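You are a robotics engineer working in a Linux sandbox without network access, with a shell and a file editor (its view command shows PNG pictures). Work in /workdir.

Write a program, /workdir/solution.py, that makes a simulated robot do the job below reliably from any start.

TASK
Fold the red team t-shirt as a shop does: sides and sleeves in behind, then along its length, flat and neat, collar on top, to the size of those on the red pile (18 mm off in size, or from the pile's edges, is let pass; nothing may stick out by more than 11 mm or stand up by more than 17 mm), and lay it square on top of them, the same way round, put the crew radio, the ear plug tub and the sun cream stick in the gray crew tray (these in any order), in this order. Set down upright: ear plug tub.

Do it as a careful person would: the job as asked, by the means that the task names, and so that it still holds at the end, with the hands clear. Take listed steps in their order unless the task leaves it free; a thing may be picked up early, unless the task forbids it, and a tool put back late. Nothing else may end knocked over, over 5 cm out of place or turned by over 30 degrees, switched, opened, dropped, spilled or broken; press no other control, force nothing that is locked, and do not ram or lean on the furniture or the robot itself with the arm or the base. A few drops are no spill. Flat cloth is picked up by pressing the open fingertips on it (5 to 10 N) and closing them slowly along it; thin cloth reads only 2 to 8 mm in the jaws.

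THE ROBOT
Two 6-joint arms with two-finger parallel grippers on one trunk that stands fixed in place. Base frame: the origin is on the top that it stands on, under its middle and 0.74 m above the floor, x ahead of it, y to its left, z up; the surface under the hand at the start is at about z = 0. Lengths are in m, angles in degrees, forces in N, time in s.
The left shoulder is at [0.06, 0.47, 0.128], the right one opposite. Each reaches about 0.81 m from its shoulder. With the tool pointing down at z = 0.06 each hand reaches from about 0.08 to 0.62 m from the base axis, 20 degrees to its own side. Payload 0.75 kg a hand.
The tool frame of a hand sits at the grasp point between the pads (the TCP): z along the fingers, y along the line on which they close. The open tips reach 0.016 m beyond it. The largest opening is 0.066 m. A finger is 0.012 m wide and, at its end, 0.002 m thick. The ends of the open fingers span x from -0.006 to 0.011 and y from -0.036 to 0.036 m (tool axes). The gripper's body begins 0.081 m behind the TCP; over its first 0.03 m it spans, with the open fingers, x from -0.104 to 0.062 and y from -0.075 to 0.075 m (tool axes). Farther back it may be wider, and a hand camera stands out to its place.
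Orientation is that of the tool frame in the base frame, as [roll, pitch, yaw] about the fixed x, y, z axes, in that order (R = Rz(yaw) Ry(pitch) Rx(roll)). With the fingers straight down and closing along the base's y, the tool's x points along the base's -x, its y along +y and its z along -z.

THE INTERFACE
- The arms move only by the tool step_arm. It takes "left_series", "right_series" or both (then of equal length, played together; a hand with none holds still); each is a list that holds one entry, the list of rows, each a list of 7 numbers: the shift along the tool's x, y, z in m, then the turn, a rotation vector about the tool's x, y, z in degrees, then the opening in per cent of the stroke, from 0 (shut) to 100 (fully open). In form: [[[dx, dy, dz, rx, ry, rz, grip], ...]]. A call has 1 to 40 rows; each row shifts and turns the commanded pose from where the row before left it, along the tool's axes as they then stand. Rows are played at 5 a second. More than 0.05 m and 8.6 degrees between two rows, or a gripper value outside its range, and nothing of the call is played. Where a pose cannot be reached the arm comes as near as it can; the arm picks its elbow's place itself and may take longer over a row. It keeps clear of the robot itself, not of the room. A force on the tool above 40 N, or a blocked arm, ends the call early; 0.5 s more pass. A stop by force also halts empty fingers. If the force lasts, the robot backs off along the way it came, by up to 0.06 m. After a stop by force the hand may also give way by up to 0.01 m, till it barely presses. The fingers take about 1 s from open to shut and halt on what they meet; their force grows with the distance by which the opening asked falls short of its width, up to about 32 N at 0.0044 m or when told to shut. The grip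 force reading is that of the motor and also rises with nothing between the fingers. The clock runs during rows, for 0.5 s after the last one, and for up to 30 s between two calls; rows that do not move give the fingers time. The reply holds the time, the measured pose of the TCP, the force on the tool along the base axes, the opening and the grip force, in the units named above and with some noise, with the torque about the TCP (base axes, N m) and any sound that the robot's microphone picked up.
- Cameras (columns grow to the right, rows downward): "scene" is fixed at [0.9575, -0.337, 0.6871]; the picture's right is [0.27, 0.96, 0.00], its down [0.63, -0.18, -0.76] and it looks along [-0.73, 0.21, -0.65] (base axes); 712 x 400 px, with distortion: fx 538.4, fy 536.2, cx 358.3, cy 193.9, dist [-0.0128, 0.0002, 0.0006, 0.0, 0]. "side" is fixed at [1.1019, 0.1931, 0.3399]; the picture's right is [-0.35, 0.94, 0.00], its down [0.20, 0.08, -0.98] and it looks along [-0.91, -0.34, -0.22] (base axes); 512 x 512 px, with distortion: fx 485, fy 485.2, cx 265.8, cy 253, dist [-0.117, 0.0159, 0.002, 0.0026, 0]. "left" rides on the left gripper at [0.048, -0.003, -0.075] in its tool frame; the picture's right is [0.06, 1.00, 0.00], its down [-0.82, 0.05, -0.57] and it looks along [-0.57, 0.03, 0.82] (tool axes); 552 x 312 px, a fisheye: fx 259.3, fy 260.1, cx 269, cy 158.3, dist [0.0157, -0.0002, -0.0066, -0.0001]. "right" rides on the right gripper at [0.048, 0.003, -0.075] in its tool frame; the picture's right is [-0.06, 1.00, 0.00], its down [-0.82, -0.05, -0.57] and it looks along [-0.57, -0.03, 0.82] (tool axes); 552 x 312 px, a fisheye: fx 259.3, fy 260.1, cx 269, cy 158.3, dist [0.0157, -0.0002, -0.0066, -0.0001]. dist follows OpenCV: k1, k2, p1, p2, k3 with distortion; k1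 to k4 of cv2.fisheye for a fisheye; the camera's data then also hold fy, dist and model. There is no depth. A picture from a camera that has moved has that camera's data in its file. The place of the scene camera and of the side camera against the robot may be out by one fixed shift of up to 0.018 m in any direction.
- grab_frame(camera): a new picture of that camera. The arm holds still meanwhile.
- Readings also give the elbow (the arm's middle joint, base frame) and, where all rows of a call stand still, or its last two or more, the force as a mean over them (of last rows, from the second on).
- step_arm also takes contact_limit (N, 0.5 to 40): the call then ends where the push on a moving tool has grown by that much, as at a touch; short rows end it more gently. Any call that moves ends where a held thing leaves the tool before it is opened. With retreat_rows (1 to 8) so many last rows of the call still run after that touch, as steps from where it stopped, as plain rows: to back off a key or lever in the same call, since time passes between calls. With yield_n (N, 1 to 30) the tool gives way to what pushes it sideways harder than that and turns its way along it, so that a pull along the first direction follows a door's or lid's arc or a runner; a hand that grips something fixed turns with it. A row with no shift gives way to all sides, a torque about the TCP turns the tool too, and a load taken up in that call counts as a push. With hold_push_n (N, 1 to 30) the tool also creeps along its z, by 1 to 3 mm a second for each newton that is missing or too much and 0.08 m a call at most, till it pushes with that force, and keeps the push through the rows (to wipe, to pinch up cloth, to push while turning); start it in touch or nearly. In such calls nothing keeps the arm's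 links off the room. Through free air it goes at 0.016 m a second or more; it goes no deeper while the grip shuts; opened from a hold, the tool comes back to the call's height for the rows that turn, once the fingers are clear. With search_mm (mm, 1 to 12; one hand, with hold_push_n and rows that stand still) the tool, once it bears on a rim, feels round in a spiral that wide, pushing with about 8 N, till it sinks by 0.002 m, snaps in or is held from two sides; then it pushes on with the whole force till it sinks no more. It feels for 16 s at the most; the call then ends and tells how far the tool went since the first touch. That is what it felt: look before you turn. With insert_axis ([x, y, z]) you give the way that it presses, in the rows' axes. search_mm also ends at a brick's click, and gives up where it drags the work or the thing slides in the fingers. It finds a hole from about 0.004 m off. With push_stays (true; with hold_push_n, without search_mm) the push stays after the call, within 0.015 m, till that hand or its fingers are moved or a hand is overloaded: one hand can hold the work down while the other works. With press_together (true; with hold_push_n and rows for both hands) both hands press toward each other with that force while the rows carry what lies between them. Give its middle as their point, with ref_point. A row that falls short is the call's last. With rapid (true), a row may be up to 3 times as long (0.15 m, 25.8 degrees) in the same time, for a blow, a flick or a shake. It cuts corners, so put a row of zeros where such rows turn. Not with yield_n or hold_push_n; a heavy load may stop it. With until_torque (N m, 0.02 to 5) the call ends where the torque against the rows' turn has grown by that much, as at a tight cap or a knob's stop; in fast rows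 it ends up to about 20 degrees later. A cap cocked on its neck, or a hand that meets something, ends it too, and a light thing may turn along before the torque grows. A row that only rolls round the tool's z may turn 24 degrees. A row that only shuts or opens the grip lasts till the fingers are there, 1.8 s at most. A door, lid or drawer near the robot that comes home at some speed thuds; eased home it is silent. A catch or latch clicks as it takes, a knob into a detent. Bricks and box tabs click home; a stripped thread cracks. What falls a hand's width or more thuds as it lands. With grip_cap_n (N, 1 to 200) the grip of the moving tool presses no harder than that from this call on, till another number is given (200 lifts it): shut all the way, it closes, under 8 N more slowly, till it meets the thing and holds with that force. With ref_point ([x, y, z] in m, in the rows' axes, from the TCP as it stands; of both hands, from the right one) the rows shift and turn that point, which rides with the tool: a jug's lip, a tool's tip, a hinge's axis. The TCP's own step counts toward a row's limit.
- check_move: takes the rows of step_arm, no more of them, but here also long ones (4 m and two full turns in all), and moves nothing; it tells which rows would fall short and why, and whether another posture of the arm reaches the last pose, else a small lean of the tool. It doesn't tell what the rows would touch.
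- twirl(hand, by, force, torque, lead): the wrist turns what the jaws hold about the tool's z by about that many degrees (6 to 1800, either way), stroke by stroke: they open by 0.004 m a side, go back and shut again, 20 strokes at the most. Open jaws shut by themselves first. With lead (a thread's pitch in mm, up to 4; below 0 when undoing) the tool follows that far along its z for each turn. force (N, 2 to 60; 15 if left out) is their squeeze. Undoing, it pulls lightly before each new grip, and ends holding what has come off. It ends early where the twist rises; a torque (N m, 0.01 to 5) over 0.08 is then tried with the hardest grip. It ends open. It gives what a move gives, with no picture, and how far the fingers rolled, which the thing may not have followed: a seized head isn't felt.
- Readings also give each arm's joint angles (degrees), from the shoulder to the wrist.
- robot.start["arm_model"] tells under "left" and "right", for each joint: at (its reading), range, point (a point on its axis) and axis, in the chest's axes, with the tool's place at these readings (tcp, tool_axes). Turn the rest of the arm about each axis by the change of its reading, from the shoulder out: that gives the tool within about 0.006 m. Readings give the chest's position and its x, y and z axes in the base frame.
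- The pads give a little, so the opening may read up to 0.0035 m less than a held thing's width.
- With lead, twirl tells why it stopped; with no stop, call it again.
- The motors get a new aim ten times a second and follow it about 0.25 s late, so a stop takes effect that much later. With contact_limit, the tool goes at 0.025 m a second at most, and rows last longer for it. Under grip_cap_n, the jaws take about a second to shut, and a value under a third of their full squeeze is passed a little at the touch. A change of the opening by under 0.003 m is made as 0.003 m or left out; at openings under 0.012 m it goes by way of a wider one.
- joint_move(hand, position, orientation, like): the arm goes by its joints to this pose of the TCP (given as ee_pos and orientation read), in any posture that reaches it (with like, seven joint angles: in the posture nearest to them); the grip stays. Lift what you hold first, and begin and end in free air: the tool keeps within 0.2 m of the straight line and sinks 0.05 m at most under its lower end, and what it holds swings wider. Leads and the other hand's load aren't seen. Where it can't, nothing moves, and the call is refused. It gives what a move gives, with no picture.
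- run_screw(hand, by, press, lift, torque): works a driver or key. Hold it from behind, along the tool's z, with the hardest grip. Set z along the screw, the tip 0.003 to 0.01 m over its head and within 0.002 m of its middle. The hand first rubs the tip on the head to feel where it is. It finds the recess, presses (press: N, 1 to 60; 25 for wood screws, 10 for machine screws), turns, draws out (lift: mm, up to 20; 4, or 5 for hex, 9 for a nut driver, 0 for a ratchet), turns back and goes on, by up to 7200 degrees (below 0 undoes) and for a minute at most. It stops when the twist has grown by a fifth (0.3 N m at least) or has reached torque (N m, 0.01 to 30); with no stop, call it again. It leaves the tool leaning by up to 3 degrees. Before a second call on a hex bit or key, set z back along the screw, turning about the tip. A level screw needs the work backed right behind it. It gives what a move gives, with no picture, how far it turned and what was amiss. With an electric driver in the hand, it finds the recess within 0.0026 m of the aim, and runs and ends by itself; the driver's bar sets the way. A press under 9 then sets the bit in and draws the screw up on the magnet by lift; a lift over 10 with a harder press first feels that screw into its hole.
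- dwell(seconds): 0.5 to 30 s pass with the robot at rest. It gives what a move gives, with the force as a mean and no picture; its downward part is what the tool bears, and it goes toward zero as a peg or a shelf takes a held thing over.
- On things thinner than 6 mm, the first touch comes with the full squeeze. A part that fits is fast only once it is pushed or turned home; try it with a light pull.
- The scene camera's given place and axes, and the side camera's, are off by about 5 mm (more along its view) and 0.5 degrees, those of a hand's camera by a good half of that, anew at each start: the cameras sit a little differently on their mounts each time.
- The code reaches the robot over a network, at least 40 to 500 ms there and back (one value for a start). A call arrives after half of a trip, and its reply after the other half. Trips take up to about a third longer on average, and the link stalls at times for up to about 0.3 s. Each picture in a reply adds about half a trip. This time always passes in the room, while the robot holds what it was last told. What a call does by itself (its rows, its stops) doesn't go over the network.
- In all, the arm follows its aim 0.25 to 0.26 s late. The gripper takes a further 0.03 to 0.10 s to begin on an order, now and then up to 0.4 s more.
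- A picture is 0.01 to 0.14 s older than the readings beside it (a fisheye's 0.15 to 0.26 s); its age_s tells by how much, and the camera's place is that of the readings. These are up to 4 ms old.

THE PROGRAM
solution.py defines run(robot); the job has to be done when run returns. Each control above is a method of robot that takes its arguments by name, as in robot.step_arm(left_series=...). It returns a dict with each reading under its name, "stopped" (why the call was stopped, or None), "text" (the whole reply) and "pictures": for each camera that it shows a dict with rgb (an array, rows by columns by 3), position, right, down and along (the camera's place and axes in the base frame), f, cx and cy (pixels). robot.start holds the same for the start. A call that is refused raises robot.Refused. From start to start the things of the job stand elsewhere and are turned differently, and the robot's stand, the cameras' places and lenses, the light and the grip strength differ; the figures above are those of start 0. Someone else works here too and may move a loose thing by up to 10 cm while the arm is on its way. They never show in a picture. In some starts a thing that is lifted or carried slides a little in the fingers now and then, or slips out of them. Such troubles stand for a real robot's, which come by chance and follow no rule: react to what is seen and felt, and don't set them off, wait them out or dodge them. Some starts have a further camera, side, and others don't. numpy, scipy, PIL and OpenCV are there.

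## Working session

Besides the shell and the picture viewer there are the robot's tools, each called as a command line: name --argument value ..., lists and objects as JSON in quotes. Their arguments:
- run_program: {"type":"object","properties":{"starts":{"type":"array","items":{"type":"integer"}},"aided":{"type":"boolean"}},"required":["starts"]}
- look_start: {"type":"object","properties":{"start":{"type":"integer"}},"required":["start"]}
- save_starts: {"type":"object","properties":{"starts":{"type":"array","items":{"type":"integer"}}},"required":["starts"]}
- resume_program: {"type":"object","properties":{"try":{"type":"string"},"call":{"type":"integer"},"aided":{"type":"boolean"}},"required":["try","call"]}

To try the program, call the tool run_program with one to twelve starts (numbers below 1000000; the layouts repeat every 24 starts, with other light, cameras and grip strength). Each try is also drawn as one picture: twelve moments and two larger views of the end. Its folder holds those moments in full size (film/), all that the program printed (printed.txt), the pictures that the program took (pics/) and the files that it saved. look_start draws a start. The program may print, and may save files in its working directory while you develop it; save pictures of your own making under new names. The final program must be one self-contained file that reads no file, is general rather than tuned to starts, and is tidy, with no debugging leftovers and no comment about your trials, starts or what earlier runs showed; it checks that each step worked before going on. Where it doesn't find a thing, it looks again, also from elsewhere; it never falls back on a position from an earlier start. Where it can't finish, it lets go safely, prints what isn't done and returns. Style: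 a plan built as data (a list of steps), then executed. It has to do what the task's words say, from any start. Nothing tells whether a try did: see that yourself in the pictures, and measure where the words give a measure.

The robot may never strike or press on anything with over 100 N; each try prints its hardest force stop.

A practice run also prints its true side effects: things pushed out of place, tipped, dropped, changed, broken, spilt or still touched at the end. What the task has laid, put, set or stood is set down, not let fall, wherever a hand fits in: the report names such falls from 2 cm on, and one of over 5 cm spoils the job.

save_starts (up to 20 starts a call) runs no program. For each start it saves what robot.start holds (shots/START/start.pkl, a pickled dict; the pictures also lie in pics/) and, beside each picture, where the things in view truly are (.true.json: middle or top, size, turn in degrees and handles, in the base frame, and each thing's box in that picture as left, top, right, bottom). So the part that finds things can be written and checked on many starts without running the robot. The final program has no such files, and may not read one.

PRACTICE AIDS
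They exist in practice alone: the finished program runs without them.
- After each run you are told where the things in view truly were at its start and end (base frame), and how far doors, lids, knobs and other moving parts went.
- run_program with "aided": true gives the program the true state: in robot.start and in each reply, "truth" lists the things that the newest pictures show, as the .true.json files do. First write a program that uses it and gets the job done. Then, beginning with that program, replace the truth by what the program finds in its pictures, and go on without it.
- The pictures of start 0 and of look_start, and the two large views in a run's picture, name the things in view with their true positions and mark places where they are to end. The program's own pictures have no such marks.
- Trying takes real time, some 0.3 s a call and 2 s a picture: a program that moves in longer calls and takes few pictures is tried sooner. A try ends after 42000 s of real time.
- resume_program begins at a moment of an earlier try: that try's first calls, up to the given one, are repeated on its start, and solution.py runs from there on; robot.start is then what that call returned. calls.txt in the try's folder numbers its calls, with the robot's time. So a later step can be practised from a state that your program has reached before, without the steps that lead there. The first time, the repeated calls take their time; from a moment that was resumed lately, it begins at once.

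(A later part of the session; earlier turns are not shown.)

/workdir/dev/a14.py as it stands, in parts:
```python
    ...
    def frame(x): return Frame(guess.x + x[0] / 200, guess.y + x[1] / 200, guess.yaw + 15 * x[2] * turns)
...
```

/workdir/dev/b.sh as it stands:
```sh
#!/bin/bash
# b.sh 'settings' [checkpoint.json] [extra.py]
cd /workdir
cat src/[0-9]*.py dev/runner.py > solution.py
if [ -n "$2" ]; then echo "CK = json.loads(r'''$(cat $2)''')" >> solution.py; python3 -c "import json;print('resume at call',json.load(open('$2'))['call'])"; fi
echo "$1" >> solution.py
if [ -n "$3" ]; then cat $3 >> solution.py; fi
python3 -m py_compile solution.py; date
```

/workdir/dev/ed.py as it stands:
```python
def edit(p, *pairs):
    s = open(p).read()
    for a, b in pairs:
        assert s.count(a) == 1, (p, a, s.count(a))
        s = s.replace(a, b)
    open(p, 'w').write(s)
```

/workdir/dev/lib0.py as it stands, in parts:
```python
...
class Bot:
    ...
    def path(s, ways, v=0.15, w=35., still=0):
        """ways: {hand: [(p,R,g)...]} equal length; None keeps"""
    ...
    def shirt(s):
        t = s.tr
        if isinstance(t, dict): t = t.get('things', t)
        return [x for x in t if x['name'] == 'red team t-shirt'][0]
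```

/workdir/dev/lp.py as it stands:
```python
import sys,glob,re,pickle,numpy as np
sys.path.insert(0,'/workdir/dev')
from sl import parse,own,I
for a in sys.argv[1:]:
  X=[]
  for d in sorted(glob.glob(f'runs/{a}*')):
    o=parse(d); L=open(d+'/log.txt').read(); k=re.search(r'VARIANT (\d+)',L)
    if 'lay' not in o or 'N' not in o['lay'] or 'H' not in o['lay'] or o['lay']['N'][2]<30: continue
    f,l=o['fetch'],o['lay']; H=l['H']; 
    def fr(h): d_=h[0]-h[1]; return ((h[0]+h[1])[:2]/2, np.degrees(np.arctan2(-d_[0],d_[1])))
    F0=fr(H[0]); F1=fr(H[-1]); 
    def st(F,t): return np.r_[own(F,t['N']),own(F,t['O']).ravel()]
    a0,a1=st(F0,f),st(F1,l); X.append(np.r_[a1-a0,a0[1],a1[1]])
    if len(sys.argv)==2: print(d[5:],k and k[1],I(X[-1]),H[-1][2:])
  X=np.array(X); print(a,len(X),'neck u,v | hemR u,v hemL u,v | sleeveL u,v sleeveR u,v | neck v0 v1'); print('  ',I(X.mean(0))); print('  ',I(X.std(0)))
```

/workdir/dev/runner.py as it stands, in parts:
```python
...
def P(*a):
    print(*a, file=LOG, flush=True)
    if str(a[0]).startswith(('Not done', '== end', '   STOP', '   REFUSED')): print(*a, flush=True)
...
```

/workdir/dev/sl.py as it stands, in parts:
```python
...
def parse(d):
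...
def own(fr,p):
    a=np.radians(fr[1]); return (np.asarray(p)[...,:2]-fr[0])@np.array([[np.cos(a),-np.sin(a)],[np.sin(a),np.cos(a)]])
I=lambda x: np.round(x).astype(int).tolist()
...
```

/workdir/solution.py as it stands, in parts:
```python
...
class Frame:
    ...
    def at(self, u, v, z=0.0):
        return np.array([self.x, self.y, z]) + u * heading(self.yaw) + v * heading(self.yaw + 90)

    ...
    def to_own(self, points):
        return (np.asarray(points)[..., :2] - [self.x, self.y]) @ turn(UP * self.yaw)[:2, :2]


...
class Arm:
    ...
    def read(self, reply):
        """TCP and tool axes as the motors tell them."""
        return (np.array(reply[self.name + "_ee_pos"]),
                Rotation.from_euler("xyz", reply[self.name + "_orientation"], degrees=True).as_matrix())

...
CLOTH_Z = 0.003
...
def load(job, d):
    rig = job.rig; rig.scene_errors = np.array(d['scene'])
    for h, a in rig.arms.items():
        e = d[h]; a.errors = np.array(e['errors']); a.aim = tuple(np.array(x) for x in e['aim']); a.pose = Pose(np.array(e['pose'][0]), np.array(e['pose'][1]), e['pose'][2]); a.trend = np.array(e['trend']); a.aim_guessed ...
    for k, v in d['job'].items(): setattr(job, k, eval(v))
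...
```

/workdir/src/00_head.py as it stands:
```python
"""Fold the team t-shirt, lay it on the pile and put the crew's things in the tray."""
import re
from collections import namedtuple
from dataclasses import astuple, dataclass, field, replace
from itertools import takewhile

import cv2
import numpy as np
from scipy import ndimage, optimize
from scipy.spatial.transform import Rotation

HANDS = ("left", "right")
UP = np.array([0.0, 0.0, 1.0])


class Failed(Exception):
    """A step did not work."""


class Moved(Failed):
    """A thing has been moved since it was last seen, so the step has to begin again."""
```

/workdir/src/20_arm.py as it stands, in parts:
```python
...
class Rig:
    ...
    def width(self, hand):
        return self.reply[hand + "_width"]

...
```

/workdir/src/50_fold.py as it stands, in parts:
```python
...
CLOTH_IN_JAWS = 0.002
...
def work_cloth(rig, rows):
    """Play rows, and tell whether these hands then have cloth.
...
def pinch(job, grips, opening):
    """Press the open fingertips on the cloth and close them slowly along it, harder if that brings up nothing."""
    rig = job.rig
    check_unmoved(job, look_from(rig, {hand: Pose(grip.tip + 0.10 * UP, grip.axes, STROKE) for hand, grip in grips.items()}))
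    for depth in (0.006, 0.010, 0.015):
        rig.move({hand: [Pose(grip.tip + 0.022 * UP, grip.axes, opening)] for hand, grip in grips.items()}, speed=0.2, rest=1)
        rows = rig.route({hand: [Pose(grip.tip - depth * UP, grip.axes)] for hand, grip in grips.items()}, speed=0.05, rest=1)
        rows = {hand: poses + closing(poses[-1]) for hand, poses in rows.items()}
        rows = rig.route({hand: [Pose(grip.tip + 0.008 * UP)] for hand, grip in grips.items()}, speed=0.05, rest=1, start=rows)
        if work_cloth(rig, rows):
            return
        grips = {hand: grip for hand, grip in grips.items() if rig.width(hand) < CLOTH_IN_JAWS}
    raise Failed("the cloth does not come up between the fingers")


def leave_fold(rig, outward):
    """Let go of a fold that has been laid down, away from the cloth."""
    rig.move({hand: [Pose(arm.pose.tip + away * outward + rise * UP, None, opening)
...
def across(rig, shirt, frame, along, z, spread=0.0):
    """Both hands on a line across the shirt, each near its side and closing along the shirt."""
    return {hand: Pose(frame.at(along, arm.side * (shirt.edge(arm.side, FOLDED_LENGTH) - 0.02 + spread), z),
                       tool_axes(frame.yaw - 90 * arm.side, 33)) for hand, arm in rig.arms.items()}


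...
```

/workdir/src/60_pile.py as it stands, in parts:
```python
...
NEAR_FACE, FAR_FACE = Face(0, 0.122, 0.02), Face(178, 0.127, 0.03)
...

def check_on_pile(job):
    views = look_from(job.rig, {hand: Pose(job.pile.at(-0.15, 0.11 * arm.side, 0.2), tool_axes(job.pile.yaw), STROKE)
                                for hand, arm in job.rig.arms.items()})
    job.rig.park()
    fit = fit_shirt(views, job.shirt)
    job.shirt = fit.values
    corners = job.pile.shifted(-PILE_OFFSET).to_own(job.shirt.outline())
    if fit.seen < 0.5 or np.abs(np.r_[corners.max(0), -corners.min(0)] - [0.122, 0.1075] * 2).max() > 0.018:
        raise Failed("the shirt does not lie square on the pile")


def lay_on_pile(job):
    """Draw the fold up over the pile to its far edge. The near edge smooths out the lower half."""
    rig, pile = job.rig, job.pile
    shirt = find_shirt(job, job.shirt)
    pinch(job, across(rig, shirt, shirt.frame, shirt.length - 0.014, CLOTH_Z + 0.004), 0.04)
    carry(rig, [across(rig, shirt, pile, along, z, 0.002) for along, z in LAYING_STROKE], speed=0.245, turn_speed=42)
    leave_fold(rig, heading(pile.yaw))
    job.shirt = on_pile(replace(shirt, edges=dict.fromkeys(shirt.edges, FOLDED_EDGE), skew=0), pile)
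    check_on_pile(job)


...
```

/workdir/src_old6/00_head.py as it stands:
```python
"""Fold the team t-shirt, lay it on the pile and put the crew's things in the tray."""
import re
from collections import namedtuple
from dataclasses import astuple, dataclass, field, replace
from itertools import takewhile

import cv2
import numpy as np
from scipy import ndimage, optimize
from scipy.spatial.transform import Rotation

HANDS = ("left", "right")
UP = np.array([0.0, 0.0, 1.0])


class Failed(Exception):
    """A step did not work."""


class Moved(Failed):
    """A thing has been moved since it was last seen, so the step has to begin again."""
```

```bash
cd /workdir && python3 dev/lp.py 071; python3 dev/lp.py 072; grep -h "VARIANTS *=" runs/07[12]_start1[68][08]/solution.py 2>/dev/null | cut -c1-1500; ls runs/071_start168; python3 - <<'E'
import sys,glob,pickle,re,numpy as np
sys.path.insert(0,'/workdir/dev')
from sl import parse,I
for d in sorted(glob.glob('/workdir/runs/071*')):
    V=pickle.load(open(d+'/lay.pkl','rb')); k=re.search(r'VARIANT (\d+)',open(d+'/log.txt').read())[1]
    c=[c for c in V if c['name']=='scene'][1]; t=[t for t in c['truth'] if 'neck' in t][0]; H=parse(d)['lay']['H'][-2]
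    m=(H[0]+H[1])/2; print(k,d[-3:],'neck',I(np.array(t['neck'])*1e3-m),'hem',I(np.array(t['own_corners'][:2])*1e3-m),'sleeves',I(np.array(t['own_corners'][2:])*1e3-m))
E
```

```text
071_start168 0 [13, -7, -134, -3, -146, 5, 0, 13, 8, -1, -2, -9] (6.2, 6.4)
071_start169 1 [11, -9, -166, 3, -164, 9, -13, 15, -4, -8, -2, -11] (5.5, 6.6)
071_start170 2 [3, -16, -175, -12, -168, -7, -4, -3, -12, -9, 11, -5] (5.4, 6.4)
071_start171 0 [20, -11, -146, 7, -165, 18, 5, -21, -3, -15, 9, -2] (5.6, 5.6)
071_start172 1 [4, -20, -182, -2, -172, 34, -33, 26, -12, -14, -6, -27] (5.8, 5.4)
071_start173 2 [3, -9, -186, -11, -156, 7, -11, 3, -10, -11, -14, -23] (6.5, 6.4)
071_start174 0 [10, -7, -175, -5, -178, 0, -3, 4, -7, -7, -13, -20] (6.5, 6.7)
071_start175 1 [-1, -3, -181, -8, -180, -3, -30, 19, -17, -11, -8, -11] (4.8, 5.3)
071_start176 2 [4, -6, -186, -4, -173, 15, -26, 23, -18, -16, -2, -7] (4.2, 4.4)
071_start177 0 [20, 0, -160, 11, -140, 14, 6, 10, 19, 5, 10, 10] (6.5, 5.8)
071_start178 1 [3, -10, -168, -20, -150, 17, -8, 1, -23, -14, 2, -8] (6.8, 4.8)
071_start179 2 [7, -19, -181, -9, -174, 14, -8, 5, -11, -8, 0, -18] (6.3, 6.0)
071 12 neck u,v | hemR u,v hemL u,v | sleeveL u,v sleeveR u,v | neck v0 v1
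   [8, -10, -170, -4, -164, 10, -10, 8, -7, -9, -1, -11]
   [6, 6, 16, 8, 12, 10, 12, 12, 11, 6, 8, 10]
072_start180 0 [10, -23, -180, -1, -164, 13, -17, 13, -14, -17, -1, -24] (6.1, 4.3)
072_start181 1 [1, -10, -186, 3, -165, 12, -15, 5, -11, -7, -9, -18] (5.8, 6.7)
072_start182 0 [5, -7, -181, -19, -147, 2, -5, 8, -15, -15, -7, -14] (5.2, 4.1)
072_start183 1 [-5, 6, -203, -34, -173, 20, -41, 39, -26, -20, 5, 11] (4.8, 3.8)
072_start184 0 [3, -10, -191, -6, -186, 10, -24, 12, -19, -16, -3, -12] (4.3, 4.6)
072_start185 1 [-2, 5, -184, -12, -176, 0, -18, 10, -16, -4, -10, -5] (6.2, 6.3)
072_start186 0 [2, -7, -168, -1, -179, 11, -31, 16, -22, -9, 12, 4] (5.0, 6.5)
072_start187 1 [6, -5, -186, 13, -164, 35, -39, 40, -6, -13, -8, -13] (3.8, 5.6)
072_start188 0 [1, 2, -182, 3, -173, 8, -22, 16, -27, -13, -2, 0] (6.0, 5.2)
072_start189 1 [-11, -16, -196, -31, -171, 9, -16, 11, -27, -5, 3, -13] (4.0, 4.3)
072_start190 0 [10, 1, -174, -19, -164, 6, -17, 15, -10, -7, -5, -3] (6.9, 6.9)
072_start191 1 [5, 16, -195, -14, -186, 23, -20, 24, -36, -20, -6, 10] (5.3, 3.4)
072 12 neck u,v | hemR u,v hemL u,v | sleeveL u,v sleeveR u,v | neck v0 v1
   [2, -4, -186, -10, -171, 12, -22, 17, -19, -12, -3, -7]
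   [6, 10, 9, 14, 11, 9, 10, 11, 8, 6, 6, 11]
VARIANTS = [
VARIANTS = [
VARIANTS = [
calls.txt
ck_fetch.json
ck_lay.json
ck_left.json
ck_length.json
ck_pile.json
ck_right.json
ck_shirt.json
fetch.pkl
film
film.png
lay.pkl
left.pkl
length.pkl
log.txt
pics
pile.pkl
printed.txt
right.pkl
shirt.pkl
solution.py
0 168 neck [-102, -10, -167] hem [[-84, -52, -162], [-96, 32, -162]] sleeves [[-40, -46, -150], [-26, 40, -139]]
1 169 neck [-114, -11, -160] hem [[-116, -45, -158], [-126, 44, -162]] sleeves [[-64, -24, -142], [-46, 31, -126]]
2 170 neck [-120, 2, -156] hem [[-125, -16, -156], [-123, 16, -156]] sleeves [[-66, -66, -128], [-44, 54, -126]]
0 171 neck [-98, -8, -162] hem [[-92, -36, -154], [-102, 46, -162]] sleeves [[-30, -28, -142], [-35, 26, -144]]
1 172 neck [-111, -26, -152] hem [[-108, -26, -154], [-112, 62, -158]] sleeves [[-69, -24, -152], [-37, 36, -136]]
2 173 neck [-120, -20, -151] hem [[-126, -34, -150], [-114, 30, -154]] sleeves [[-66, -50, -129], [-44, 50, -130]]
0 174 neck [-102, -10, -160] hem [[-112, -45, -158], [-108, 31, -158]] sleeves [[-48, -50, -141], [-34, 54, -130]]
1 175 neck [-130, 0, -162] hem [[-131, -53, -162], [-129, 46, -160]] sleeves [[-77, -41, -142], [-56, 41, -132]]
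2 176 neck [-117, -2, -152] hem [[-127, -44, -154], [-120, 58, -150]] sleeves [[-66, -34, -140], [-49, 28, -140]]
0 177 neck [-100, 6, -164] hem [[-102, -31, -159], [-92, 68, -163]] sleeves [[-46, -48, -142], [-26, 32, -136]]
1 178 neck [-121, -5, -164] hem [[-116, -30, -154], [-93, 57, -158]] sleeves [[-61, -44, -138], [-40, 45, -146]]
2 179 neck [-130, -22, -162] hem [[-136, -28, -168], [-138, 40, -161]] sleeves [[-80, -46, -137], [-54, 10, -128]]
```

```bash
cd /workdir && for r in 071_start168 072_start180; do grep -A7 "^.*VARIANTS = \[" runs/$r/solution.py | cut -c1-330; done; for r in 068 069 070; do f=$(ls -d runs/$r* | head -1); grep -A2 "^LAYING_STROKE" $f/solution.py; done; grep "TRUE shirt\|TRUE fold" runs/074_start168/log.txt | sed -n 7,12p; grep "TRUE\|pile (" runs/075_start178/log.txt | tail -16 | grep -v "radio\|tub\|stick\|tray"
```

```text
VARIANTS = [
 [LOW+[(-108,130),(-92,150),(-76,172),(-62,212),(-48,252),(-14,242),(10,209)], END],
 [[(-152,35),(-148,60),(-142,90),(-135,120),(-127,150),(-119,180),(-110,222),(-100,264),(-76,258),(-42,234),(-4,206)], END],
 [LOW+[(-114,132),(-104,155),(-96,176),(-87,218),(-77,261),(-50,252),(-20,228),(8,203)], END],
]
RADIO_AT = {0: [0.506, -0.208], 1: [0.417, -0.208], 2: [0.384, -0.236], 3: [0.499, -0.222], 4: [0.504, -0.226], 5: [0.503, -0.244], 6: [0.505, -0.224], 7: [0.572, -0.248], 8: [0.502, -0.259], 9: [0.572, -0.193], 10: [0.517, -0.218], 11: [0.523, -0.219], 12: [0.506, -0.24], 13: [0.547, -0.202], 14: [0.389, -0.239], 15: [0.566, -0
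def layout(robot):
    c = next(t['centre'][:2] for t in robot.start['truth'] if t['name'] == 'crew radio')
VARIANTS = [
 [[(-152,35),(-146,58),(-136,83),(-124,108),(-114,132),(-104,155),(-96,176),(-87,218),(-77,261),(-50,252),(-20,228),(6,203)]+END],
 [[(-152,35),(-147,59),(-139,85),(-130,112),(-121,142),(-111,175),(-101,218),(-90,262),(-63,255),(-30,231),(2,204)]+END],
]
RADIO_AT = {0: [0.506, -0.208], 1: [0.417, -0.208], 2: [0.384, -0.236], 3: [0.499, -0.222], 4: [0.504, -0.226], 5: [0.503, -0.244], 6: [0.505, -0.224], 7: [0.572, -0.248], 8: [0.502, -0.259], 9: [0.572, -0.193], 10: [0.517, -0.218], 11: [0.523, -0.219], 12: [0.506, -0.24], 13: [0.547, -0.202], 14: [0.389, -0.239], 15: [0.566, -0
def layout(robot):
    c = next(t['centre'][:2] for t in robot.start['truth'] if t['name'] == 'crew radio')
    return min(RADIO_AT, key=lambda k: np.linalg.norm(np.subtract(RADIO_AT[k], c)))
LAYING_STROKE = [(-0.152, 0.035), (-0.146, 0.058), (-0.136, 0.083), (-0.124, 0.108), (-0.108, 0.13), (-0.092, 0.15),
                 (-0.076, 0.172), (-0.062, 0.21), (-0.052, 0.246), (-0.024, 0.233), (-0.002, 0.205), (0.021, 0.182),
                 (0.041, 0.157), (0.06, 0.131), (0.073, 0.109), (0.083, 0.089), (0.089, 0.074), (0.094, 0.06)]
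LAYING_STROKE = [(-0.152, 0.035), (-0.146, 0.058), (-0.136, 0.083), (-0.124, 0.108), (-0.108, 0.13), (-0.092, 0.15),
                 (-0.076, 0.172), (-0.062, 0.21), (-0.05, 0.249), (-0.019, 0.235), (0.004, 0.205), (0.027, 0.183),
                 (0.047, 0.158), (0.066, 0.132), (0.079, 0.11), (0.089, 0.09), (0.095, 0.075), (0.099, 0.06)]
LAYING_STROKE = [(-0.152, 0.035), (-0.146, 0.058), (-0.136, 0.083), (-0.124, 0.108), (-0.108, 0.13), (-0.092, 0.15),
                 (-0.076, 0.172), (-0.062, 0.212), (-0.048, 0.252), (-0.014, 0.242), (0.01, 0.209), (0.032, 0.184),
                 (0.053, 0.158), (0.071, 0.133), (0.085, 0.11), (0.095, 0.09), (0.102, 0.075), (0.106, 0.06)]
   TRUE shirt corners [[329, 133, 15], [122, 137, 11], [119, -64, 10], [340, -55, 16]] own [[282, 2, 1], [284, 67, 1], [193, -26, 11], [207, 81, 18]] neck [111, 35, 2] top 0.043
   TRUE folded team t-shirt [342, 545, 31] 118.0 0
   TRUE folded team t-shirt [346, 542, 10] 116.0 0
   TRUE shirt corners [[329, 133, 15], [122, 137, 11], [119, -64, 10], [340, -55, 16]] own [[282, 2, 1], [284, 67, 1], [193, -26, 11], [207, 81, 18]] neck [111, 35, 2] top 0.043
   TRUE folded team t-shirt [482, 32, 31] 91.0 0
   TRUE folded team t-shirt [483, 33, 10] 90.0 0
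      -> pile (469,46,-0.8)
   TRUE shirt corners [[332, 135, 16], [119, 134, 9], [124, -61, 4], [334, -55, 12]] own [[293, 2, 1], [287, 93, 1], [189, -31, 16], [201, 101, 10]] neck [113, 37, 5] top 0.043
   TRUE folded team t-shirt [467, 50, 31] 90.0 0
   TRUE folded team t-shirt [466, 52, 10] 88.0 0
Not done: lay the shirt square on the pile (the move ended early: stopped in row 5 (left hand): the force on the tool passed its limit at 40 N (the readings are from after the stop); the commanded pose is now the measured one)
   TRUE shirt corners [[336, 132, 13], [127, 140, 10], [128, -60, 7], [338, -49, 21]] own [[293, 3, 1], [287, 96, 1], [191, -28, 19], [203, 102, 11]] neck [118, 42, 4] top 0.044
   TRUE folded team t-shirt [471, 51, 31] 90.0 0
   TRUE folded team t-shirt [469, 52, 10] 89.0 0
```

```bash
cd /workdir && python3 - <<'E'
import sys,glob,re,numpy as np
sys.path.insert(0,'dev')
from sl import parse,own,I
for d in sorted(glob.glob('runs/07[45]*')):
    L=open(d+'/log.txt').read(); F=L[L.index('== fetch'):L.index('== lay')]
    m=re.findall(r'shirt fit   \((.*?)\) len (\d+)',L[:L.index('== fetch')])[-1]; x,y,a=map(float,m[0].split(',')); ln=float(m[1])
    S=(np.array([x,y]),a); s=''
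    for w,n,p in re.findall(r'PUSH way (\S+) len (\d+)/.*?-> pile \((.*?)\)',F,re.S):
        v=list(map(float,p.split(','))); q=own(S,np.array(v[:2]))-[ln+25+118,0]
        if q[1]<300: s+=f" {'L' if w=='-93' else 'N' if w=='0' else 'R'}{n}({q[0]:.0f},{q[1]:.0f},{v[2]-a:.0f})"
    print(d[5:].replace('_start','/'),s)
E
```

```text
074/168  L120(-38,299,14) L38(-26,270,8) N29(-1,273,8) L120(7,155,4) L120(8,35,0) L35(6,0,0)
074/169  L89(-69,266,9) N72(-1,270,3) L120(14,163,6) L120(19,42,2) L42(21,5,2)
074/170  L119(-62,260,3) N66(1,262,3) L120(1,142,2) L120(-1,22,-0) L22(-4,-0,-2)
074/171  L45(-41,264,4) N46(2,264,3) L120(3,143,2) L120(1,22,0) L21(0,3,1)
074/172  L69(-68,261,4) N72(-0,264,3) L120(1,146,2) L120(-0,26,1) L26(-2,1,0)
074/173  L77(-50,272,8) N54(-0,273,7) L120(8,155,4) L120(11,37,1) L37(10,2,2)
074/174  L90(-83,265,9) N87(1,272,2) L120(-1,154,2) L120(-2,36,0) L36(-6,4,-2)
074/175  L78(-37,272,7) N41(1,274,6) L120(17,169,7) L120(27,66,4) L67(27,-4,1)
074/176  L65(-143,255,2) N120(-24,257,3) N28(1,259,3) L120(0,140,2) L120(-2,23,-0) L23(-4,-1,-3)
074/177  L116(-83,265,7) N87(2,269,3) L120(5,150,3) L120(5,32,1) L32(5,1,2)
074/178  L55(-36,264,6) N41(1,265,2) L120(-3,148,-0) L120(-10,28,-1) L28(-13,0,-2)
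074/179  L76(-15,272,7) N19(3,274,6) L120(10,156,3) L120(9,37,0) L38(8,0,2)
075/168  L51(-14,271,7) N17(-2,273,6) L120(6,154,3) L120(5,34,-0) L35(4,-0,-1)
075/169  L87(-75,265,9) N79(1,271,4) L120(16,164,6) L120(21,47,5) L48(26,5,2)
075/170  L120(-72,263,4) N76(1,264,3) L120(0,144,2) L120(-0,23,0) L23(-2,0,-1)
075/171  L58(-44,272,8) N47(0,274,6) L120(7,156,4) L120(11,35,1) L36(10,-2,2)
075/172  L58(-66,261,4) N69(0,264,3) L120(2,146,2) L120(-0,26,1) L25(-1,3,0)
075/173  L74(-58,260,7) N62(1,264,3) L120(3,146,1) L120(0,28,-0) L29(-1,1,-1)
075/174  L91(-54,260,9) N58(-0,265,3) L120(1,147,2) L120(-1,30,0) L29(-1,3,-0)
075/175  L59(-44,263,7) N48(1,266,2) L120(15,163,4) L120(19,42,-0) L42(18,-1,-1)
075/176  L63(-150,255,2) N120(-31,257,3) N35(3,258,3) L120(4,141,1) L120(0,24,-0) L24(-2,1,-2)
075/177  L120(-102,264,8) N107(5,271,3) L120(5,151,2) L120(4,32,0) L33(4,-1,1)
075/178  L55(-39,266,6) N42(-1,268,2) L120(-3,151,1) L120(-8,34,-1) L34(-15,1,-2)
075/179  L72(-35,267,4) N38(3,266,3) L120(18,162,5) L120(22,40,0) L41(20,0,2)
```

```bash
cd /workdir
python3 - <<'E'
import sys; sys.path.insert(0,'dev')
from ed import edit
s=open('src/60_pile.py').read()
a=s.index('LAYING_STROKE = ['); b=s.index('def check_on_pile')
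s=s[:a]+'''LAYING_STROKE = [(-0.152, 0.035), (-0.146, 0.058), (-0.136, 0.083), (-0.124, 0.108), (-0.114, 0.132), (-0.104, 0.155),
                 (-0.096, 0.176), (-0.087, 0.218), (-0.077, 0.261), (-0.05, 0.252), (-0.02, 0.228), (0.006, 0.203),
                 (0.029, 0.182), (0.051, 0.157), (0.069, 0.132), (0.082, 0.109), (0.092, 0.089), (0.099, 0.074), (0.103, 0.06)]


'''+s[b:]
open('src/60_pile.py','w').write(s)
edit('src/60_pile.py',
('''    pinch(job, across(rig, shirt, shirt.frame, shirt.length - 0.014, CLOTH_Z + 0.004), 0.04)
''','''    room = shirt.frame.to_own(pile.at(-NEAR_FACE.depth, 0))[0]
    pinch(job, across(rig, shirt, shirt.frame, min(shirt.length - 0.014, room - 0.026), CLOTH_Z + 0.004), 0.04)
'''))
E
grep -n "END *=" runs/072_start180/solution.py | cut -c1-300; sed -n '/^def work_cloth/,/^def carry/p' src/50_fold.py
```

```text
1439:END = [(29,182),(51,157),(69,132),(82,109),(92,89),(99,74),(103,60)]
def work_cloth(rig, rows):
    """Play rows, and tell whether these hands then have cloth.

    One layer that escapes the jaws stops the robot; it goes on as long as they hold more.
    """
    while True:
        stop = rig.play(rows)
        held = all(rig.width(hand) >= CLOTH_IN_JAWS for hand in rows)
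        if stop and "left the tool" not in stop.reason:
            raise Failed(f"the move ended early: {stop.reason}")
        if not stop or not held:
            return held
        rows = stop.rows_left


def carry(rig, way, **pace):
```

```bash
cd /workdir && python3 - <<'E'
import sys; sys.path.insert(0,'dev')
from ed import edit
edit('src/00_head.py',
('''class Moved(Failed):''','''class Blocked(Failed):
    """The robot ended a move early."""


class Moved(Failed):'''))
edit('src/20_arm.py',
('''            raise Failed(f"the move ended early: {stop.reason}")''','''            raise Blocked(f"the move ended early: {stop.reason}")'''))
edit('src/50_fold.py',
('''            raise Failed(f"the move ended early: {stop.reason}")''','''            raise Blocked(f"the move ended early: {stop.reason}")'''),
('''    for depth in (0.006, 0.010, 0.015):
''','''    depth = 0.006
    for _ in range(4):
'''),
('''        if work_cloth(rig, rows):
            return
        grips = {hand: grip for hand, grip in grips.items() if rig.width(hand) < CLOTH_IN_JAWS}
''','''        try:
            if work_cloth(rig, rows):
                return
        except Blocked:
            continue
        depth = min(depth + 0.0045, 0.015)
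        grips = {hand: grip for hand, grip in grips.items() if rig.width(hand) < CLOTH_IN_JAWS}
'''))
E
cat > dev/x_nochk.py <<'E'
_chk = check_on_pile
def check_on_pile(job):
    try: _chk(job)
    except Failed as e: P('   CHECK FAILED', e)
E
dev/b.sh "STOP='smooth'; SIDES=()" "" dev/x_nochk.py
```

```text
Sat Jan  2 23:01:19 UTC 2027
```

run_program --starts '[180,181,182,183,184,185,186,187,168,171,178,179]' --aided true

```text
start 180: the program ran to its end; ended at 338 s after 158 calls; force stops 0; side effects: te pile was pushed out of place; picture: runs/076_start180/film.png
truly, at the start (base frame, m): red team t-shirt middle [0.321, 0.05, 0.002], its own corners (two of the hem, then the upper outer ends) [[0.581, -0.132, 0.002], [0.581, 0.232, 0.003], [0.194, 0.324, 0.003], [0.194, -0.224, 0.003]], the middle of its top edge [0.097, 0.05, 0.002], 100% lying open; crew radio middle [0.506, -0.24, 0.015], turned 97.0 degrees; gray crew tray top [0.335, -0.35, 0.004], turned 90.0 degrees; ear plug tub middle [0.471, -0.339, 0.023], turned 81.0 degrees; sun cream stick middle [0.522, -0.433, 0.035], turned 108.0 degrees; folded team t-shirt middle [0.402, 0.454, 0.031], turned 88.0 degrees; folded team t-shirt middle [0.404, 0.453, 0.01], turned 85.0 degrees; gray crew tray middle [0.335, -0.35, 0.015], turned 90.0 degrees
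truly, at the end (base frame, m): red team t-shirt middle [0.501, 0.037, 0.052], its own corners (two of the hem, then the upper outer ends) [[0.387, -0.015, 0.051], [0.385, 0.07, 0.051], [0.447, -0.004, 0.057], [0.457, 0.079, 0.053]], the middle of its top edge [0.384, 0.03, 0.05], 28% lying open; crew radio middle [0.506, -0.24, 0.015], turned 97.0 degrees; gray crew tray top [0.335, -0.35, 0.004], turned 90.0 degrees; ear plug tub middle [0.471, -0.339, 0.023], turned 81.0 degrees; sun cream stick middle [0.522, -0.433, 0.035], turned 108.0 degrees; gray crew tray middle [0.335, -0.35, 0.015], turned 90.0 degrees
   STOP 84 step_arm stopped in row 9 (left hand): the held thing left the tool; the commanded pose is now the measured one | time_s: 162.8 left_ee_pos: [0.3422, 0.1239, 0.0203] left_orientation: [176.2, 34.1, 87.5] left_ft_force: [0.2, 0.2, 3.4] left_wrist_torque: [0.03, 0.0, -0.02] left_width: 0.0151 left_grip_force: 0.6 left_joint angles: [40.5, 17.5, 0.0, 117.2, 52.2, 30.4, -93.5] left_elbow: [0.172, 0.375, 0.3959] rig
== end t=336 real=1871 call=158

start 181: the program ran to its end; ended at 280 s after 154 calls; force stops 0; side effects: te pile was pushed out of place; picture: runs/076_start181/film.png
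truly, at the start (base frame, m): red team t-shirt middle [0.371, 0.05, 0.002], its own corners (two of the hem, then the upper outer ends) [[0.631, -0.132, 0.002], [0.631, 0.232, 0.003], [0.244, 0.324, 0.003], [0.244, -0.224, 0.003]], the middle of its top edge [0.147, 0.05, 0.002], 100% lying open; crew radio middle [0.547, -0.202, 0.015], turned 97.0 degrees; gray crew tray top [0.385, -0.35, 0.004], turned 90.0 degrees; ear plug tub middle [0.565, -0.281, 0.023], turned 67.0 degrees; sun cream stick middle [0.557, -0.417, 0.035], turned 105.0 degrees; gray crew tray middle [0.385, -0.35, 0.015], turned 90.0 degrees
truly, at the end (base frame, m): red team t-shirt middle [0.502, 0.032, 0.051], its own corners (two of the hem, then the upper outer ends) [[0.381, -0.025, 0.05], [0.378, 0.072, 0.052], [0.447, -0.006, 0.051], [0.465, 0.072, 0.051]], the middle of its top edge [0.388, 0.043, 0.049], 29% lying open; crew radio middle [0.547, -0.202, 0.015], turned 97.0 degrees; gray crew tray top [0.385, -0.35, 0.004], turned 90.0 degrees; ear plug tub middle [0.565, -0.281, 0.023], turned 67.0 degrees; sun cream stick middle [0.557, -0.417, 0.035], turned 105.0 degrees; gray crew tray middle [0.385, -0.35, 0.015], turned 90.0 degrees
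   STOP 132 step_arm stopped in row 7 (right hand): the held thing left the tool; the commanded pose is now the measured one | time_s: 239.9 left_ee_pos: [0.3196, 0.1222, 0.0279] left_orientation: [-179.5, 35.3, 88.3] left_ft_force: [0.9, 1.6, 3.7] left_wrist_torque: [0.01, 0.01, -0.01] left_width: 0.0178 left_grip_force: 2.9 left_joint angles: [41.3, 15.6, 0.0, 118.8, 53.8, 34.0, -93.4] left_elbow: [0.1639, 0.379, 0.4008] 
== end t=279 real=1725 call=154

start 182: the program ran to its end; ended at 252 s after 158 calls; force stops 0; side effects: te pile was pushed out of place; picture: runs/076_start182/film.png
truly, at the start (base frame, m): red team t-shirt middle [0.321, 0.0, 0.002], its own corners (two of the hem, then the upper outer ends) [[0.581, -0.182, 0.002], [0.581, 0.182, 0.003], [0.194, 0.274, 0.003], [0.194, -0.274, 0.003]], the middle of its top edge [0.097, 0.0, 0.002], 100% lying open; crew radio middle [0.389, -0.239, 0.015], turned 91.0 degrees; gray crew tray top [0.335, -0.4, 0.004], turned 90.0 degrees; ear plug tub middle [0.55, -0.398, 0.023], turned 118.0 degrees; sun cream stick middle [0.525, -0.329, 0.035], turned 122.0 degrees; gray crew tray middle [0.335, -0.4, 0.015], turned 90.0 degrees
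truly, at the end (base frame, m): red team t-shirt middle [0.489, 0.027, 0.053], its own corners (two of the hem, then the upper outer ends) [[0.367, -0.001, 0.055], [0.369, 0.066, 0.051], [0.441, -0.041, 0.055], [0.453, 0.066, 0.051]], the middle of its top edge [0.373, 0.021, 0.054], 27% lying open; crew radio middle [0.389, -0.239, 0.015], turned 91.0 degrees; gray crew tray top [0.335, -0.4, 0.004], turned 90.0 degrees; ear plug tub middle [0.55, -0.398, 0.023], turned 118.0 degrees; sun cream stick middle [0.525, -0.329, 0.035], turned 122.0 degrees; gray crew tray middle [0.335, -0.4, 0.015], turned 90.0 degrees
   STOP 84 step_arm stopped in row 9 (right hand): the held thing left the tool; the commanded pose is now the measured one | time_s: 121.5 left_ee_pos: [0.3467, 0.0941, 0.0249] left_orientation: [-178.2, 35.3, 94.2] left_ft_force: [1.4, -0.4, 3.2] left_wrist_torque: [0.01, 0.11, -0.06] left_width: 0.0159 left_grip_force: 0.0 left_joint angles: [42.5, 20.7, 0.0, 111.0, 50.6, 32.8, -83.8] left_elbow: [0.1789, 0.3611, 0.388]
== end t=252 real=1647 call=158

start 183: the program ran to its end; ended at 259 s after 164 calls; force stops 0; side effects: te pile was pushed out of place; picture: runs/076_start183/film.png
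truly, at the start (base frame, m): red team t-shirt middle [0.371, 0.05, 0.002], its own corners (two of the hem, then the upper outer ends) [[0.631, -0.132, 0.002], [0.631, 0.232, 0.003], [0.244, 0.324, 0.003], [0.244, -0.224, 0.003]], the middle of its top edge [0.147, 0.05, 0.002], 100% lying open; crew radio middle [0.566, -0.198, 0.015], turned 71.0 degrees; gray crew tray top [0.385, -0.35, 0.004], turned 90.0 degrees; ear plug tub middle [0.586, -0.372, 0.023], turned 115.0 degrees; sun cream stick middle [0.516, -0.395, 0.035], turned 90.0 degrees; folded team t-shirt middle [0.414, 0.472, 0.031], turned 95.0 degrees; folded team t-shirt middle [0.414, 0.466, 0.01], turned 92.0 degrees; gray crew tray middle [0.385, -0.35, 0.015], turned 90.0 degrees
truly, at the end (base frame, m): red team t-shirt middle [0.487, 0.043, 0.052], its own corners (two of the hem, then the upper outer ends) [[0.356, 0.007, 0.05], [0.365, 0.075, 0.053], [0.438, -0.003, 0.057], [0.448, 0.08, 0.05]], the middle of its top edge [0.375, 0.054, 0.051], 29% lying open; crew radio middle [0.566, -0.198, 0.015], turned 71.0 degrees; gray crew tray top [0.385, -0.35, 0.004], turned 90.0 degrees; ear plug tub middle [0.586, -0.372, 0.023], turned 115.0 degrees; sun cream stick middle [0.516, -0.395, 0.035], turned 90.0 degrees; gray crew tray middle [0.385, -0.35, 0.015], turned 90.0 degrees
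   STOP 90 step_arm stopped in row 9 (right hand): the held thing left the tool; the commanded pose is now the measured one | time_s: 127.4 left_ee_pos: [0.3248, 0.1237, 0.0202] left_orientation: [-178.5, 33.5, 90.3] left_ft_force: [1.2, -0.2, 2.5] left_wrist_torque: [0.03, -0.04, -0.06] left_width: 0.0161 left_grip_force: 0.0 left_joint angles: [41.2, 17.0, 0.0, 117.6, 50.9, 33.7, -89.5] left_elbow: [0.1692, 0.3751, 0.396
== end t=259 real=1692 call=164

start 184: the program ran to its end; ended at 294 s after 155 calls; force stops 0; side effects: te pile was pushed out of place; picture: runs/076_start184/film.png
truly, at the start (base frame, m): red team t-shirt middle [0.321, 0.05, 0.002], its own corners (two of the hem, then the upper outer ends) [[0.581, -0.132, 0.002], [0.581, 0.232, 0.003], [0.194, 0.324, 0.003], [0.194, -0.224, 0.003]], the middle of its top edge [0.097, 0.05, 0.002], 100% lying open; crew radio middle [0.372, -0.196, 0.015], turned 69.0 degrees; gray crew tray top [0.335, -0.35, 0.004], turned 90.0 degrees; ear plug tub middle [0.492, -0.316, 0.023], turned 80.0 degrees; sun cream stick middle [0.476, -0.453, 0.035], turned 111.0 degrees; gray crew tray middle [0.335, -0.35, 0.015], turned 90.0 degrees
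truly, at the end (base frame, m): red team t-shirt middle [0.507, 0.041, 0.052], its own corners (two of the hem, then the upper outer ends) [[0.388, -0.004, 0.051], [0.37, 0.069, 0.049], [0.467, -0.017, 0.055], [0.469, 0.094, 0.051]], the middle of its top edge [0.394, 0.029, 0.049], 28% lying open; crew radio middle [0.372, -0.196, 0.015], turned 69.0 degrees; gray crew tray top [0.335, -0.35, 0.004], turned 90.0 degrees; ear plug tub middle [0.492, -0.316, 0.023], turned 80.0 degrees; sun cream stick middle [0.476, -0.453, 0.035], turned 111.0 degrees; gray crew tray middle [0.335, -0.35, 0.015], turned 90.0 degrees
== end t=293 real=1817 call=155

start 185: the program ran to its end; ended at 281 s after 158 calls; force stops 0; side effects: te pile was pushed out of place; picture: runs/076_start185/film.png
truly, at the start (base frame, m): red team t-shirt middle [0.321, 0.05, 0.002], its own corners (two of the hem, then the upper outer ends) [[0.581, -0.132, 0.002], [0.581, 0.232, 0.003], [0.194, 0.324, 0.003], [0.194, -0.224, 0.003]], the middle of its top edge [0.097, 0.05, 0.002], 100% lying open; crew radio middle [0.422, -0.208, 0.015], turned 80.0 degrees; gray crew tray top [0.335, -0.35, 0.004], turned 90.0 degrees; ear plug tub middle [0.53, -0.242, 0.023], turned 66.0 degrees; sun cream stick middle [0.476, -0.404, 0.035], turned 100.0 degrees; folded team t-shirt middle [0.35, 0.502, 0.031], turned 109.0 degrees; folded team t-shirt middle [0.352, 0.493, 0.01], turned 106.0 degrees; gray crew tray middle [0.335, -0.35, 0.015], turned 90.0 degrees
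truly, at the end (base frame, m): red team t-shirt middle [0.506, 0.032, 0.052], its own corners (two of the hem, then the upper outer ends) [[0.384, -0.041, 0.049], [0.383, 0.059, 0.053], [0.452, -0.005, 0.057], [0.462, 0.07, 0.051]], the middle of its top edge [0.393, 0.017, 0.05], 29% lying open; crew radio middle [0.422, -0.208, 0.015], turned 80.0 degrees; gray crew tray top [0.335, -0.35, 0.004], turned 90.0 degrees; ear plug tub middle [0.53, -0.242, 0.023], turned 66.0 degrees; sun cream stick middle [0.476, -0.404, 0.035], turned 100.0 degrees; gray crew tray middle [0.335, -0.35, 0.015], turned 90.0 degrees
   STOP 84 step_arm stopped in row 9 (left hand): the held thing left the tool; the commanded pose is now the measured one | time_s: 135.4 left_ee_pos: [0.3393, 0.1212, 0.0242] left_orientation: [178.5, 35.5, 91.3] left_ft_force: [0.4, 0.5, 3.2] left_wrist_torque: [0.07, -0.06, -0.01] left_width: 0.016 left_grip_force: 0.3 left_joint angles: [40.6, 16.9, 0.0, 117.7, 54.6, 30.5, -92.3] left_elbow: [0.17, 0.3759, 0.3982] ri
== end t=280 real=1682 call=158

start 186: the program ran to its end; ended at 291 s after 155 calls; force stops 0; side effects: te pile was pushed out of place; picture: runs/076_start186/film.png
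truly, at the start (base frame, m): red team t-shirt middle [0.321, 0.0, 0.002], its own corners (two of the hem, then the upper outer ends) [[0.581, -0.182, 0.002], [0.581, 0.182, 0.003], [0.194, 0.274, 0.003], [0.194, -0.274, 0.003]], the middle of its top edge [0.097, 0.0, 0.002], 100% lying open; crew radio middle [0.463, -0.238, 0.015], turned 105.0 degrees; gray crew tray top [0.335, -0.4, 0.004], turned 90.0 degrees; ear plug tub middle [0.528, -0.411, 0.023], turned 65.0 degrees; sun cream stick middle [0.464, -0.324, 0.035], turned 81.0 degrees; folded team t-shirt middle [0.405, 0.422, 0.031], turned 77.0 degrees; folded team t-shirt middle [0.407, 0.423, 0.01], turned 74.0 degrees; gray crew tray middle [0.335, -0.4, 0.015], turned 90.0 degrees
truly, at the end (base frame, m): red team t-shirt middle [0.494, 0.022, 0.052], its own corners (two of the hem, then the upper outer ends) [[0.37, -0.032, 0.05], [0.371, 0.061, 0.047], [0.438, -0.043, 0.055], [0.45, 0.07, 0.051]], the middle of its top edge [0.38, 0.017, 0.05], 28% lying open; crew radio middle [0.463, -0.238, 0.015], turned 105.0 degrees; gray crew tray top [0.335, -0.4, 0.004], turned 90.0 degrees; ear plug tub middle [0.528, -0.411, 0.023], turned 65.0 degrees; sun cream stick middle [0.464, -0.324, 0.035], turned 81.0 degrees; gray crew tray middle [0.335, -0.4, 0.015], turned 90.0 degrees
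== end t=290 real=1774 call=155

start 187: the program ran to its end; ended at 281 s after 161 calls; force stops 0; side effects: te pile was pushed out of place; picture: runs/076_start187/film.png
truly, at the start (base frame, m): red team t-shirt middle [0.371, 0.05, 0.002], its own corners (two of the hem, then the upper outer ends) [[0.631, -0.132, 0.002], [0.631, 0.232, 0.003], [0.244, 0.324, 0.003], [0.244, -0.224, 0.003]], the middle of its top edge [0.147, 0.05, 0.002], 100% lying open; crew radio middle [0.562, -0.198, 0.015], turned 100.0 degrees; gray crew tray top [0.385, -0.35, 0.004], turned 90.0 degrees; ear plug tub middle [0.589, -0.319, 0.023], turned 123.0 degrees; sun cream stick middle [0.559, -0.413, 0.035], turned 108.0 degrees; folded team t-shirt middle [0.381, 0.474, 0.031], turned 97.0 degrees; folded team t-shirt middle [0.38, 0.466, 0.01], turned 94.0 degrees; gray crew tray middle [0.385, -0.35, 0.015], turned 90.0 degrees
truly, at the end (base frame, m): red team t-shirt middle [0.514, 0.036, 0.052], its own corners (two of the hem, then the upper outer ends) [[0.403, -0.045, 0.054], [0.393, 0.057, 0.049], [0.465, -0.017, 0.052], [0.462, 0.065, 0.051]], the middle of its top edge [0.395, 0.045, 0.05], 29% lying open; crew radio middle [0.562, -0.198, 0.015], turned 100.0 degrees; gray crew tray top [0.385, -0.35, 0.004], turned 90.0 degrees; ear plug tub middle [0.589, -0.319, 0.023], turned 123.0 degrees; sun cream stick middle [0.559, -0.413, 0.035], turned 108.0 degrees; gray crew tray middle [0.385, -0.35, 0.015], turned 90.0 degrees
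== end t=280 real=1704 call=161

start 168: the program ran to its end; ended at 259 s after 160 calls; force stops 0; side effects: te pile was pushed out of place; picture: runs/076_start168/film.png
truly, at the start (base frame, m): red team t-shirt middle [0.321, 0.1, 0.002], its own corners (two of the hem, then the upper outer ends) [[0.581, -0.082, 0.002], [0.581, 0.282, 0.003], [0.194, 0.374, 0.003], [0.194, -0.174, 0.003]], the middle of its top edge [0.097, 0.1, 0.002], 100% lying open; crew radio middle [0.506, -0.208, 0.015], turned 96.0 degrees; gray crew tray top [0.335, -0.3, 0.004], turned 90.0 degrees; ear plug tub middle [0.49, -0.286, 0.023], turned 103.0 degrees; sun cream stick middle [0.475, -0.392, 0.035], turned 111.0 degrees; folded team t-shirt middle [0.342, 0.545, 0.031], turned 118.0 degrees; folded team t-shirt middle [0.346, 0.542, 0.01], turned 116.0 degrees; gray crew tray middle [0.335, -0.3, 0.015], turned 90.0 degrees
truly, at the end (base frame, m): red team t-shirt middle [0.484, 0.028, 0.052], its own corners (two of the hem, then the upper outer ends) [[0.363, -0.048, 0.047], [0.363, 0.074, 0.05], [0.434, -0.018, 0.063], [0.434, -0.007, 0.046]], the middle of its top edge [0.367, 0.031, 0.048], 29% lying open; crew radio middle [0.506, -0.208, 0.015], turned 96.0 degrees; gray crew tray top [0.335, -0.3, 0.004], turned 90.0 degrees; ear plug tub middle [0.49, -0.286, 0.023], turned 103.0 degrees; sun cream stick middle [0.475, -0.392, 0.035], turned 111.0 degrees; gray crew tray middle [0.335, -0.3, 0.015], turned 90.0 degrees
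== end t=259 real=1646 call=160

start 171: the program ran to its end; ended at 270 s after 158 calls; force stops 0; side effects: te pile was pushed out of place; picture: runs/076_start171/film.png
truly, at the start (base frame, m): red team t-shirt middle [0.321, 0.1, 0.002], its own corners (two of the hem, then the upper outer ends) [[0.581, -0.082, 0.002], [0.581, 0.282, 0.003], [0.194, 0.374, 0.003], [0.194, -0.174, 0.003]], the middle of its top edge [0.097, 0.1, 0.002], 100% lying open; crew radio middle [0.499, -0.222, 0.015], turned 85.0 degrees; gray crew tray top [0.335, -0.3, 0.004], turned 90.0 degrees; ear plug tub middle [0.527, -0.3, 0.023], turned 117.0 degrees; sun cream stick middle [0.49, -0.369, 0.035], turned 118.0 degrees; gray crew tray middle [0.335, -0.3, 0.015], turned 90.0 degrees
truly, at the end (base frame, m): red team t-shirt middle [0.51, 0.041, 0.052], its own corners (two of the hem, then the upper outer ends) [[0.398, -0.003, 0.049], [0.382, 0.07, 0.052], [0.465, -0.005, 0.054], [0.473, 0.083, 0.051]], the middle of its top edge [0.393, 0.031, 0.05], 28% lying open; crew radio middle [0.499, -0.222, 0.015], turned 85.0 degrees; gray crew tray top [0.335, -0.3, 0.004], turned 90.0 degrees; ear plug tub middle [0.527, -0.3, 0.023], turned 117.0 degrees; sun cream stick middle [0.49, -0.369, 0.035], turned 118.0 degrees; gray crew tray middle [0.335, -0.3, 0.015], turned 90.0 degrees
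   STOP 136 step_arm stopped in row 7 (left hand): the held thing left the tool; the commanded pose is now the measured one | time_s: 232.6 left_ee_pos: [0.3182, 0.116, 0.0224] left_orientation: [179.0, 33.0, 87.3] left_ft_force: [0.5, 1.0, 3.0] left_wrist_torque: [0.02, -0.13, 0.05] left_width: 0.0175 left_grip_force: 1.6 left_joint angles: [43.3, 16.5, 0.0, 117.7, 49.3, 32.0, -88.7] left_elbow: [0.1631, 0.3729, 0.3989] r
== end t=269 real=1727 call=158

start 178: the program ran to its end; ended at 284 s after 158 calls; force stops 0; side effects: te pile was pushed out of place; picture: runs/076_start178/film.png
truly, at the start (base frame, m): red team t-shirt middle [0.321, 0.05, 0.002], its own corners (two of the hem, then the upper outer ends) [[0.581, -0.132, 0.002], [0.581, 0.232, 0.003], [0.194, 0.324, 0.003], [0.194, -0.224, 0.003]], the middle of its top edge [0.097, 0.05, 0.002], 100% lying open; crew radio middle [0.517, -0.218, 0.015], turned 97.0 degrees; gray crew tray top [0.335, -0.35, 0.004], turned 90.0 degrees; ear plug tub middle [0.475, -0.324, 0.023], turned 108.0 degrees; sun cream stick middle [0.548, -0.419, 0.035], turned 105.0 degrees; folded team t-shirt middle [0.397, 0.475, 0.031], turned 108.0 degrees; folded team t-shirt middle [0.399, 0.465, 0.01], turned 105.0 degrees; gray crew tray middle [0.335, -0.35, 0.015], turned 90.0 degrees
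truly, at the end (base frame, m): red team t-shirt middle [0.482, 0.048, 0.052], its own corners (two of the hem, then the upper outer ends) [[0.36, 0.001, 0.052], [0.36, 0.13, 0.053], [0.417, 0.008, 0.052], [0.441, 0.078, 0.047]], the middle of its top edge [0.372, 0.049, 0.049], 29% lying open; crew radio middle [0.517, -0.218, 0.015], turned 97.0 degrees; gray crew tray top [0.335, -0.35, 0.004], turned 90.0 degrees; ear plug tub middle [0.475, -0.324, 0.023], turned 108.0 degrees; sun cream stick middle [0.548, -0.419, 0.035], turned 105.0 degrees; gray crew tray middle [0.335, -0.35, 0.015], turned 90.0 degrees
== end t=283 real=1746 call=158

start 179: the program ran to its end; ended at 252 s after 158 calls; force stops 0; side effects: te pile was pushed out of place; picture: runs/076_start179/film.png
truly, at the start (base frame, m): red team t-shirt middle [0.321, 0.1, 0.002], its own corners (two of the hem, then the upper outer ends) [[0.581, -0.082, 0.002], [0.581, 0.282, 0.003], [0.194, 0.374, 0.003], [0.194, -0.174, 0.003]], the middle of its top edge [0.097, 0.1, 0.002], 100% lying open; crew radio middle [0.523, -0.219, 0.015], turned 91.0 degrees; gray crew tray top [0.335, -0.3, 0.004], turned 90.0 degrees; ear plug tub middle [0.53, -0.288, 0.023], turned 92.0 degrees; sun cream stick middle [0.504, -0.351, 0.035], turned 94.0 degrees; gray crew tray middle [0.335, -0.3, 0.015], turned 90.0 degrees
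truly, at the end (base frame, m): red team t-shirt middle [0.493, 0.044, 0.051], its own corners (two of the hem, then the upper outer ends) [[0.377, -0.001, 0.052], [0.372, 0.108, 0.051], [0.439, 0.003, 0.055], [0.447, 0.078, 0.048]], the middle of its top edge [0.376, 0.034, 0.05], 29% lying open; crew radio middle [0.523, -0.219, 0.015], turned 91.0 degrees; gray crew tray top [0.335, -0.3, 0.004], turned 90.0 degrees; ear plug tub middle [0.53, -0.288, 0.023], turned 92.0 degrees; sun cream stick middle [0.504, -0.351, 0.035], turned 94.0 degrees; gray crew tray middle [0.335, -0.3, 0.015], turned 90.0 degrees
   STOP 136 step_arm stopped in row 7 (right hand): the held thing left the tool; the commanded pose is now the measured one | time_s: 217.3 left_ee_pos: [0.3251, 0.1221, 0.0274] left_orientation: [179.5, 35.1, 89.0] left_ft_force: [-2.4, 2.8, 5.3] left_wrist_torque: [0.03, -0.11, 0.05] left_width: 0.0175 left_grip_force: 1.0 left_joint angles: [41.3, 15.7, 0.0, 118.6, 53.5, 32.5, -92.5] left_elbow: [0.1639, 0.3779, 0.4009]
== end t=251 real=1669 call=158
```

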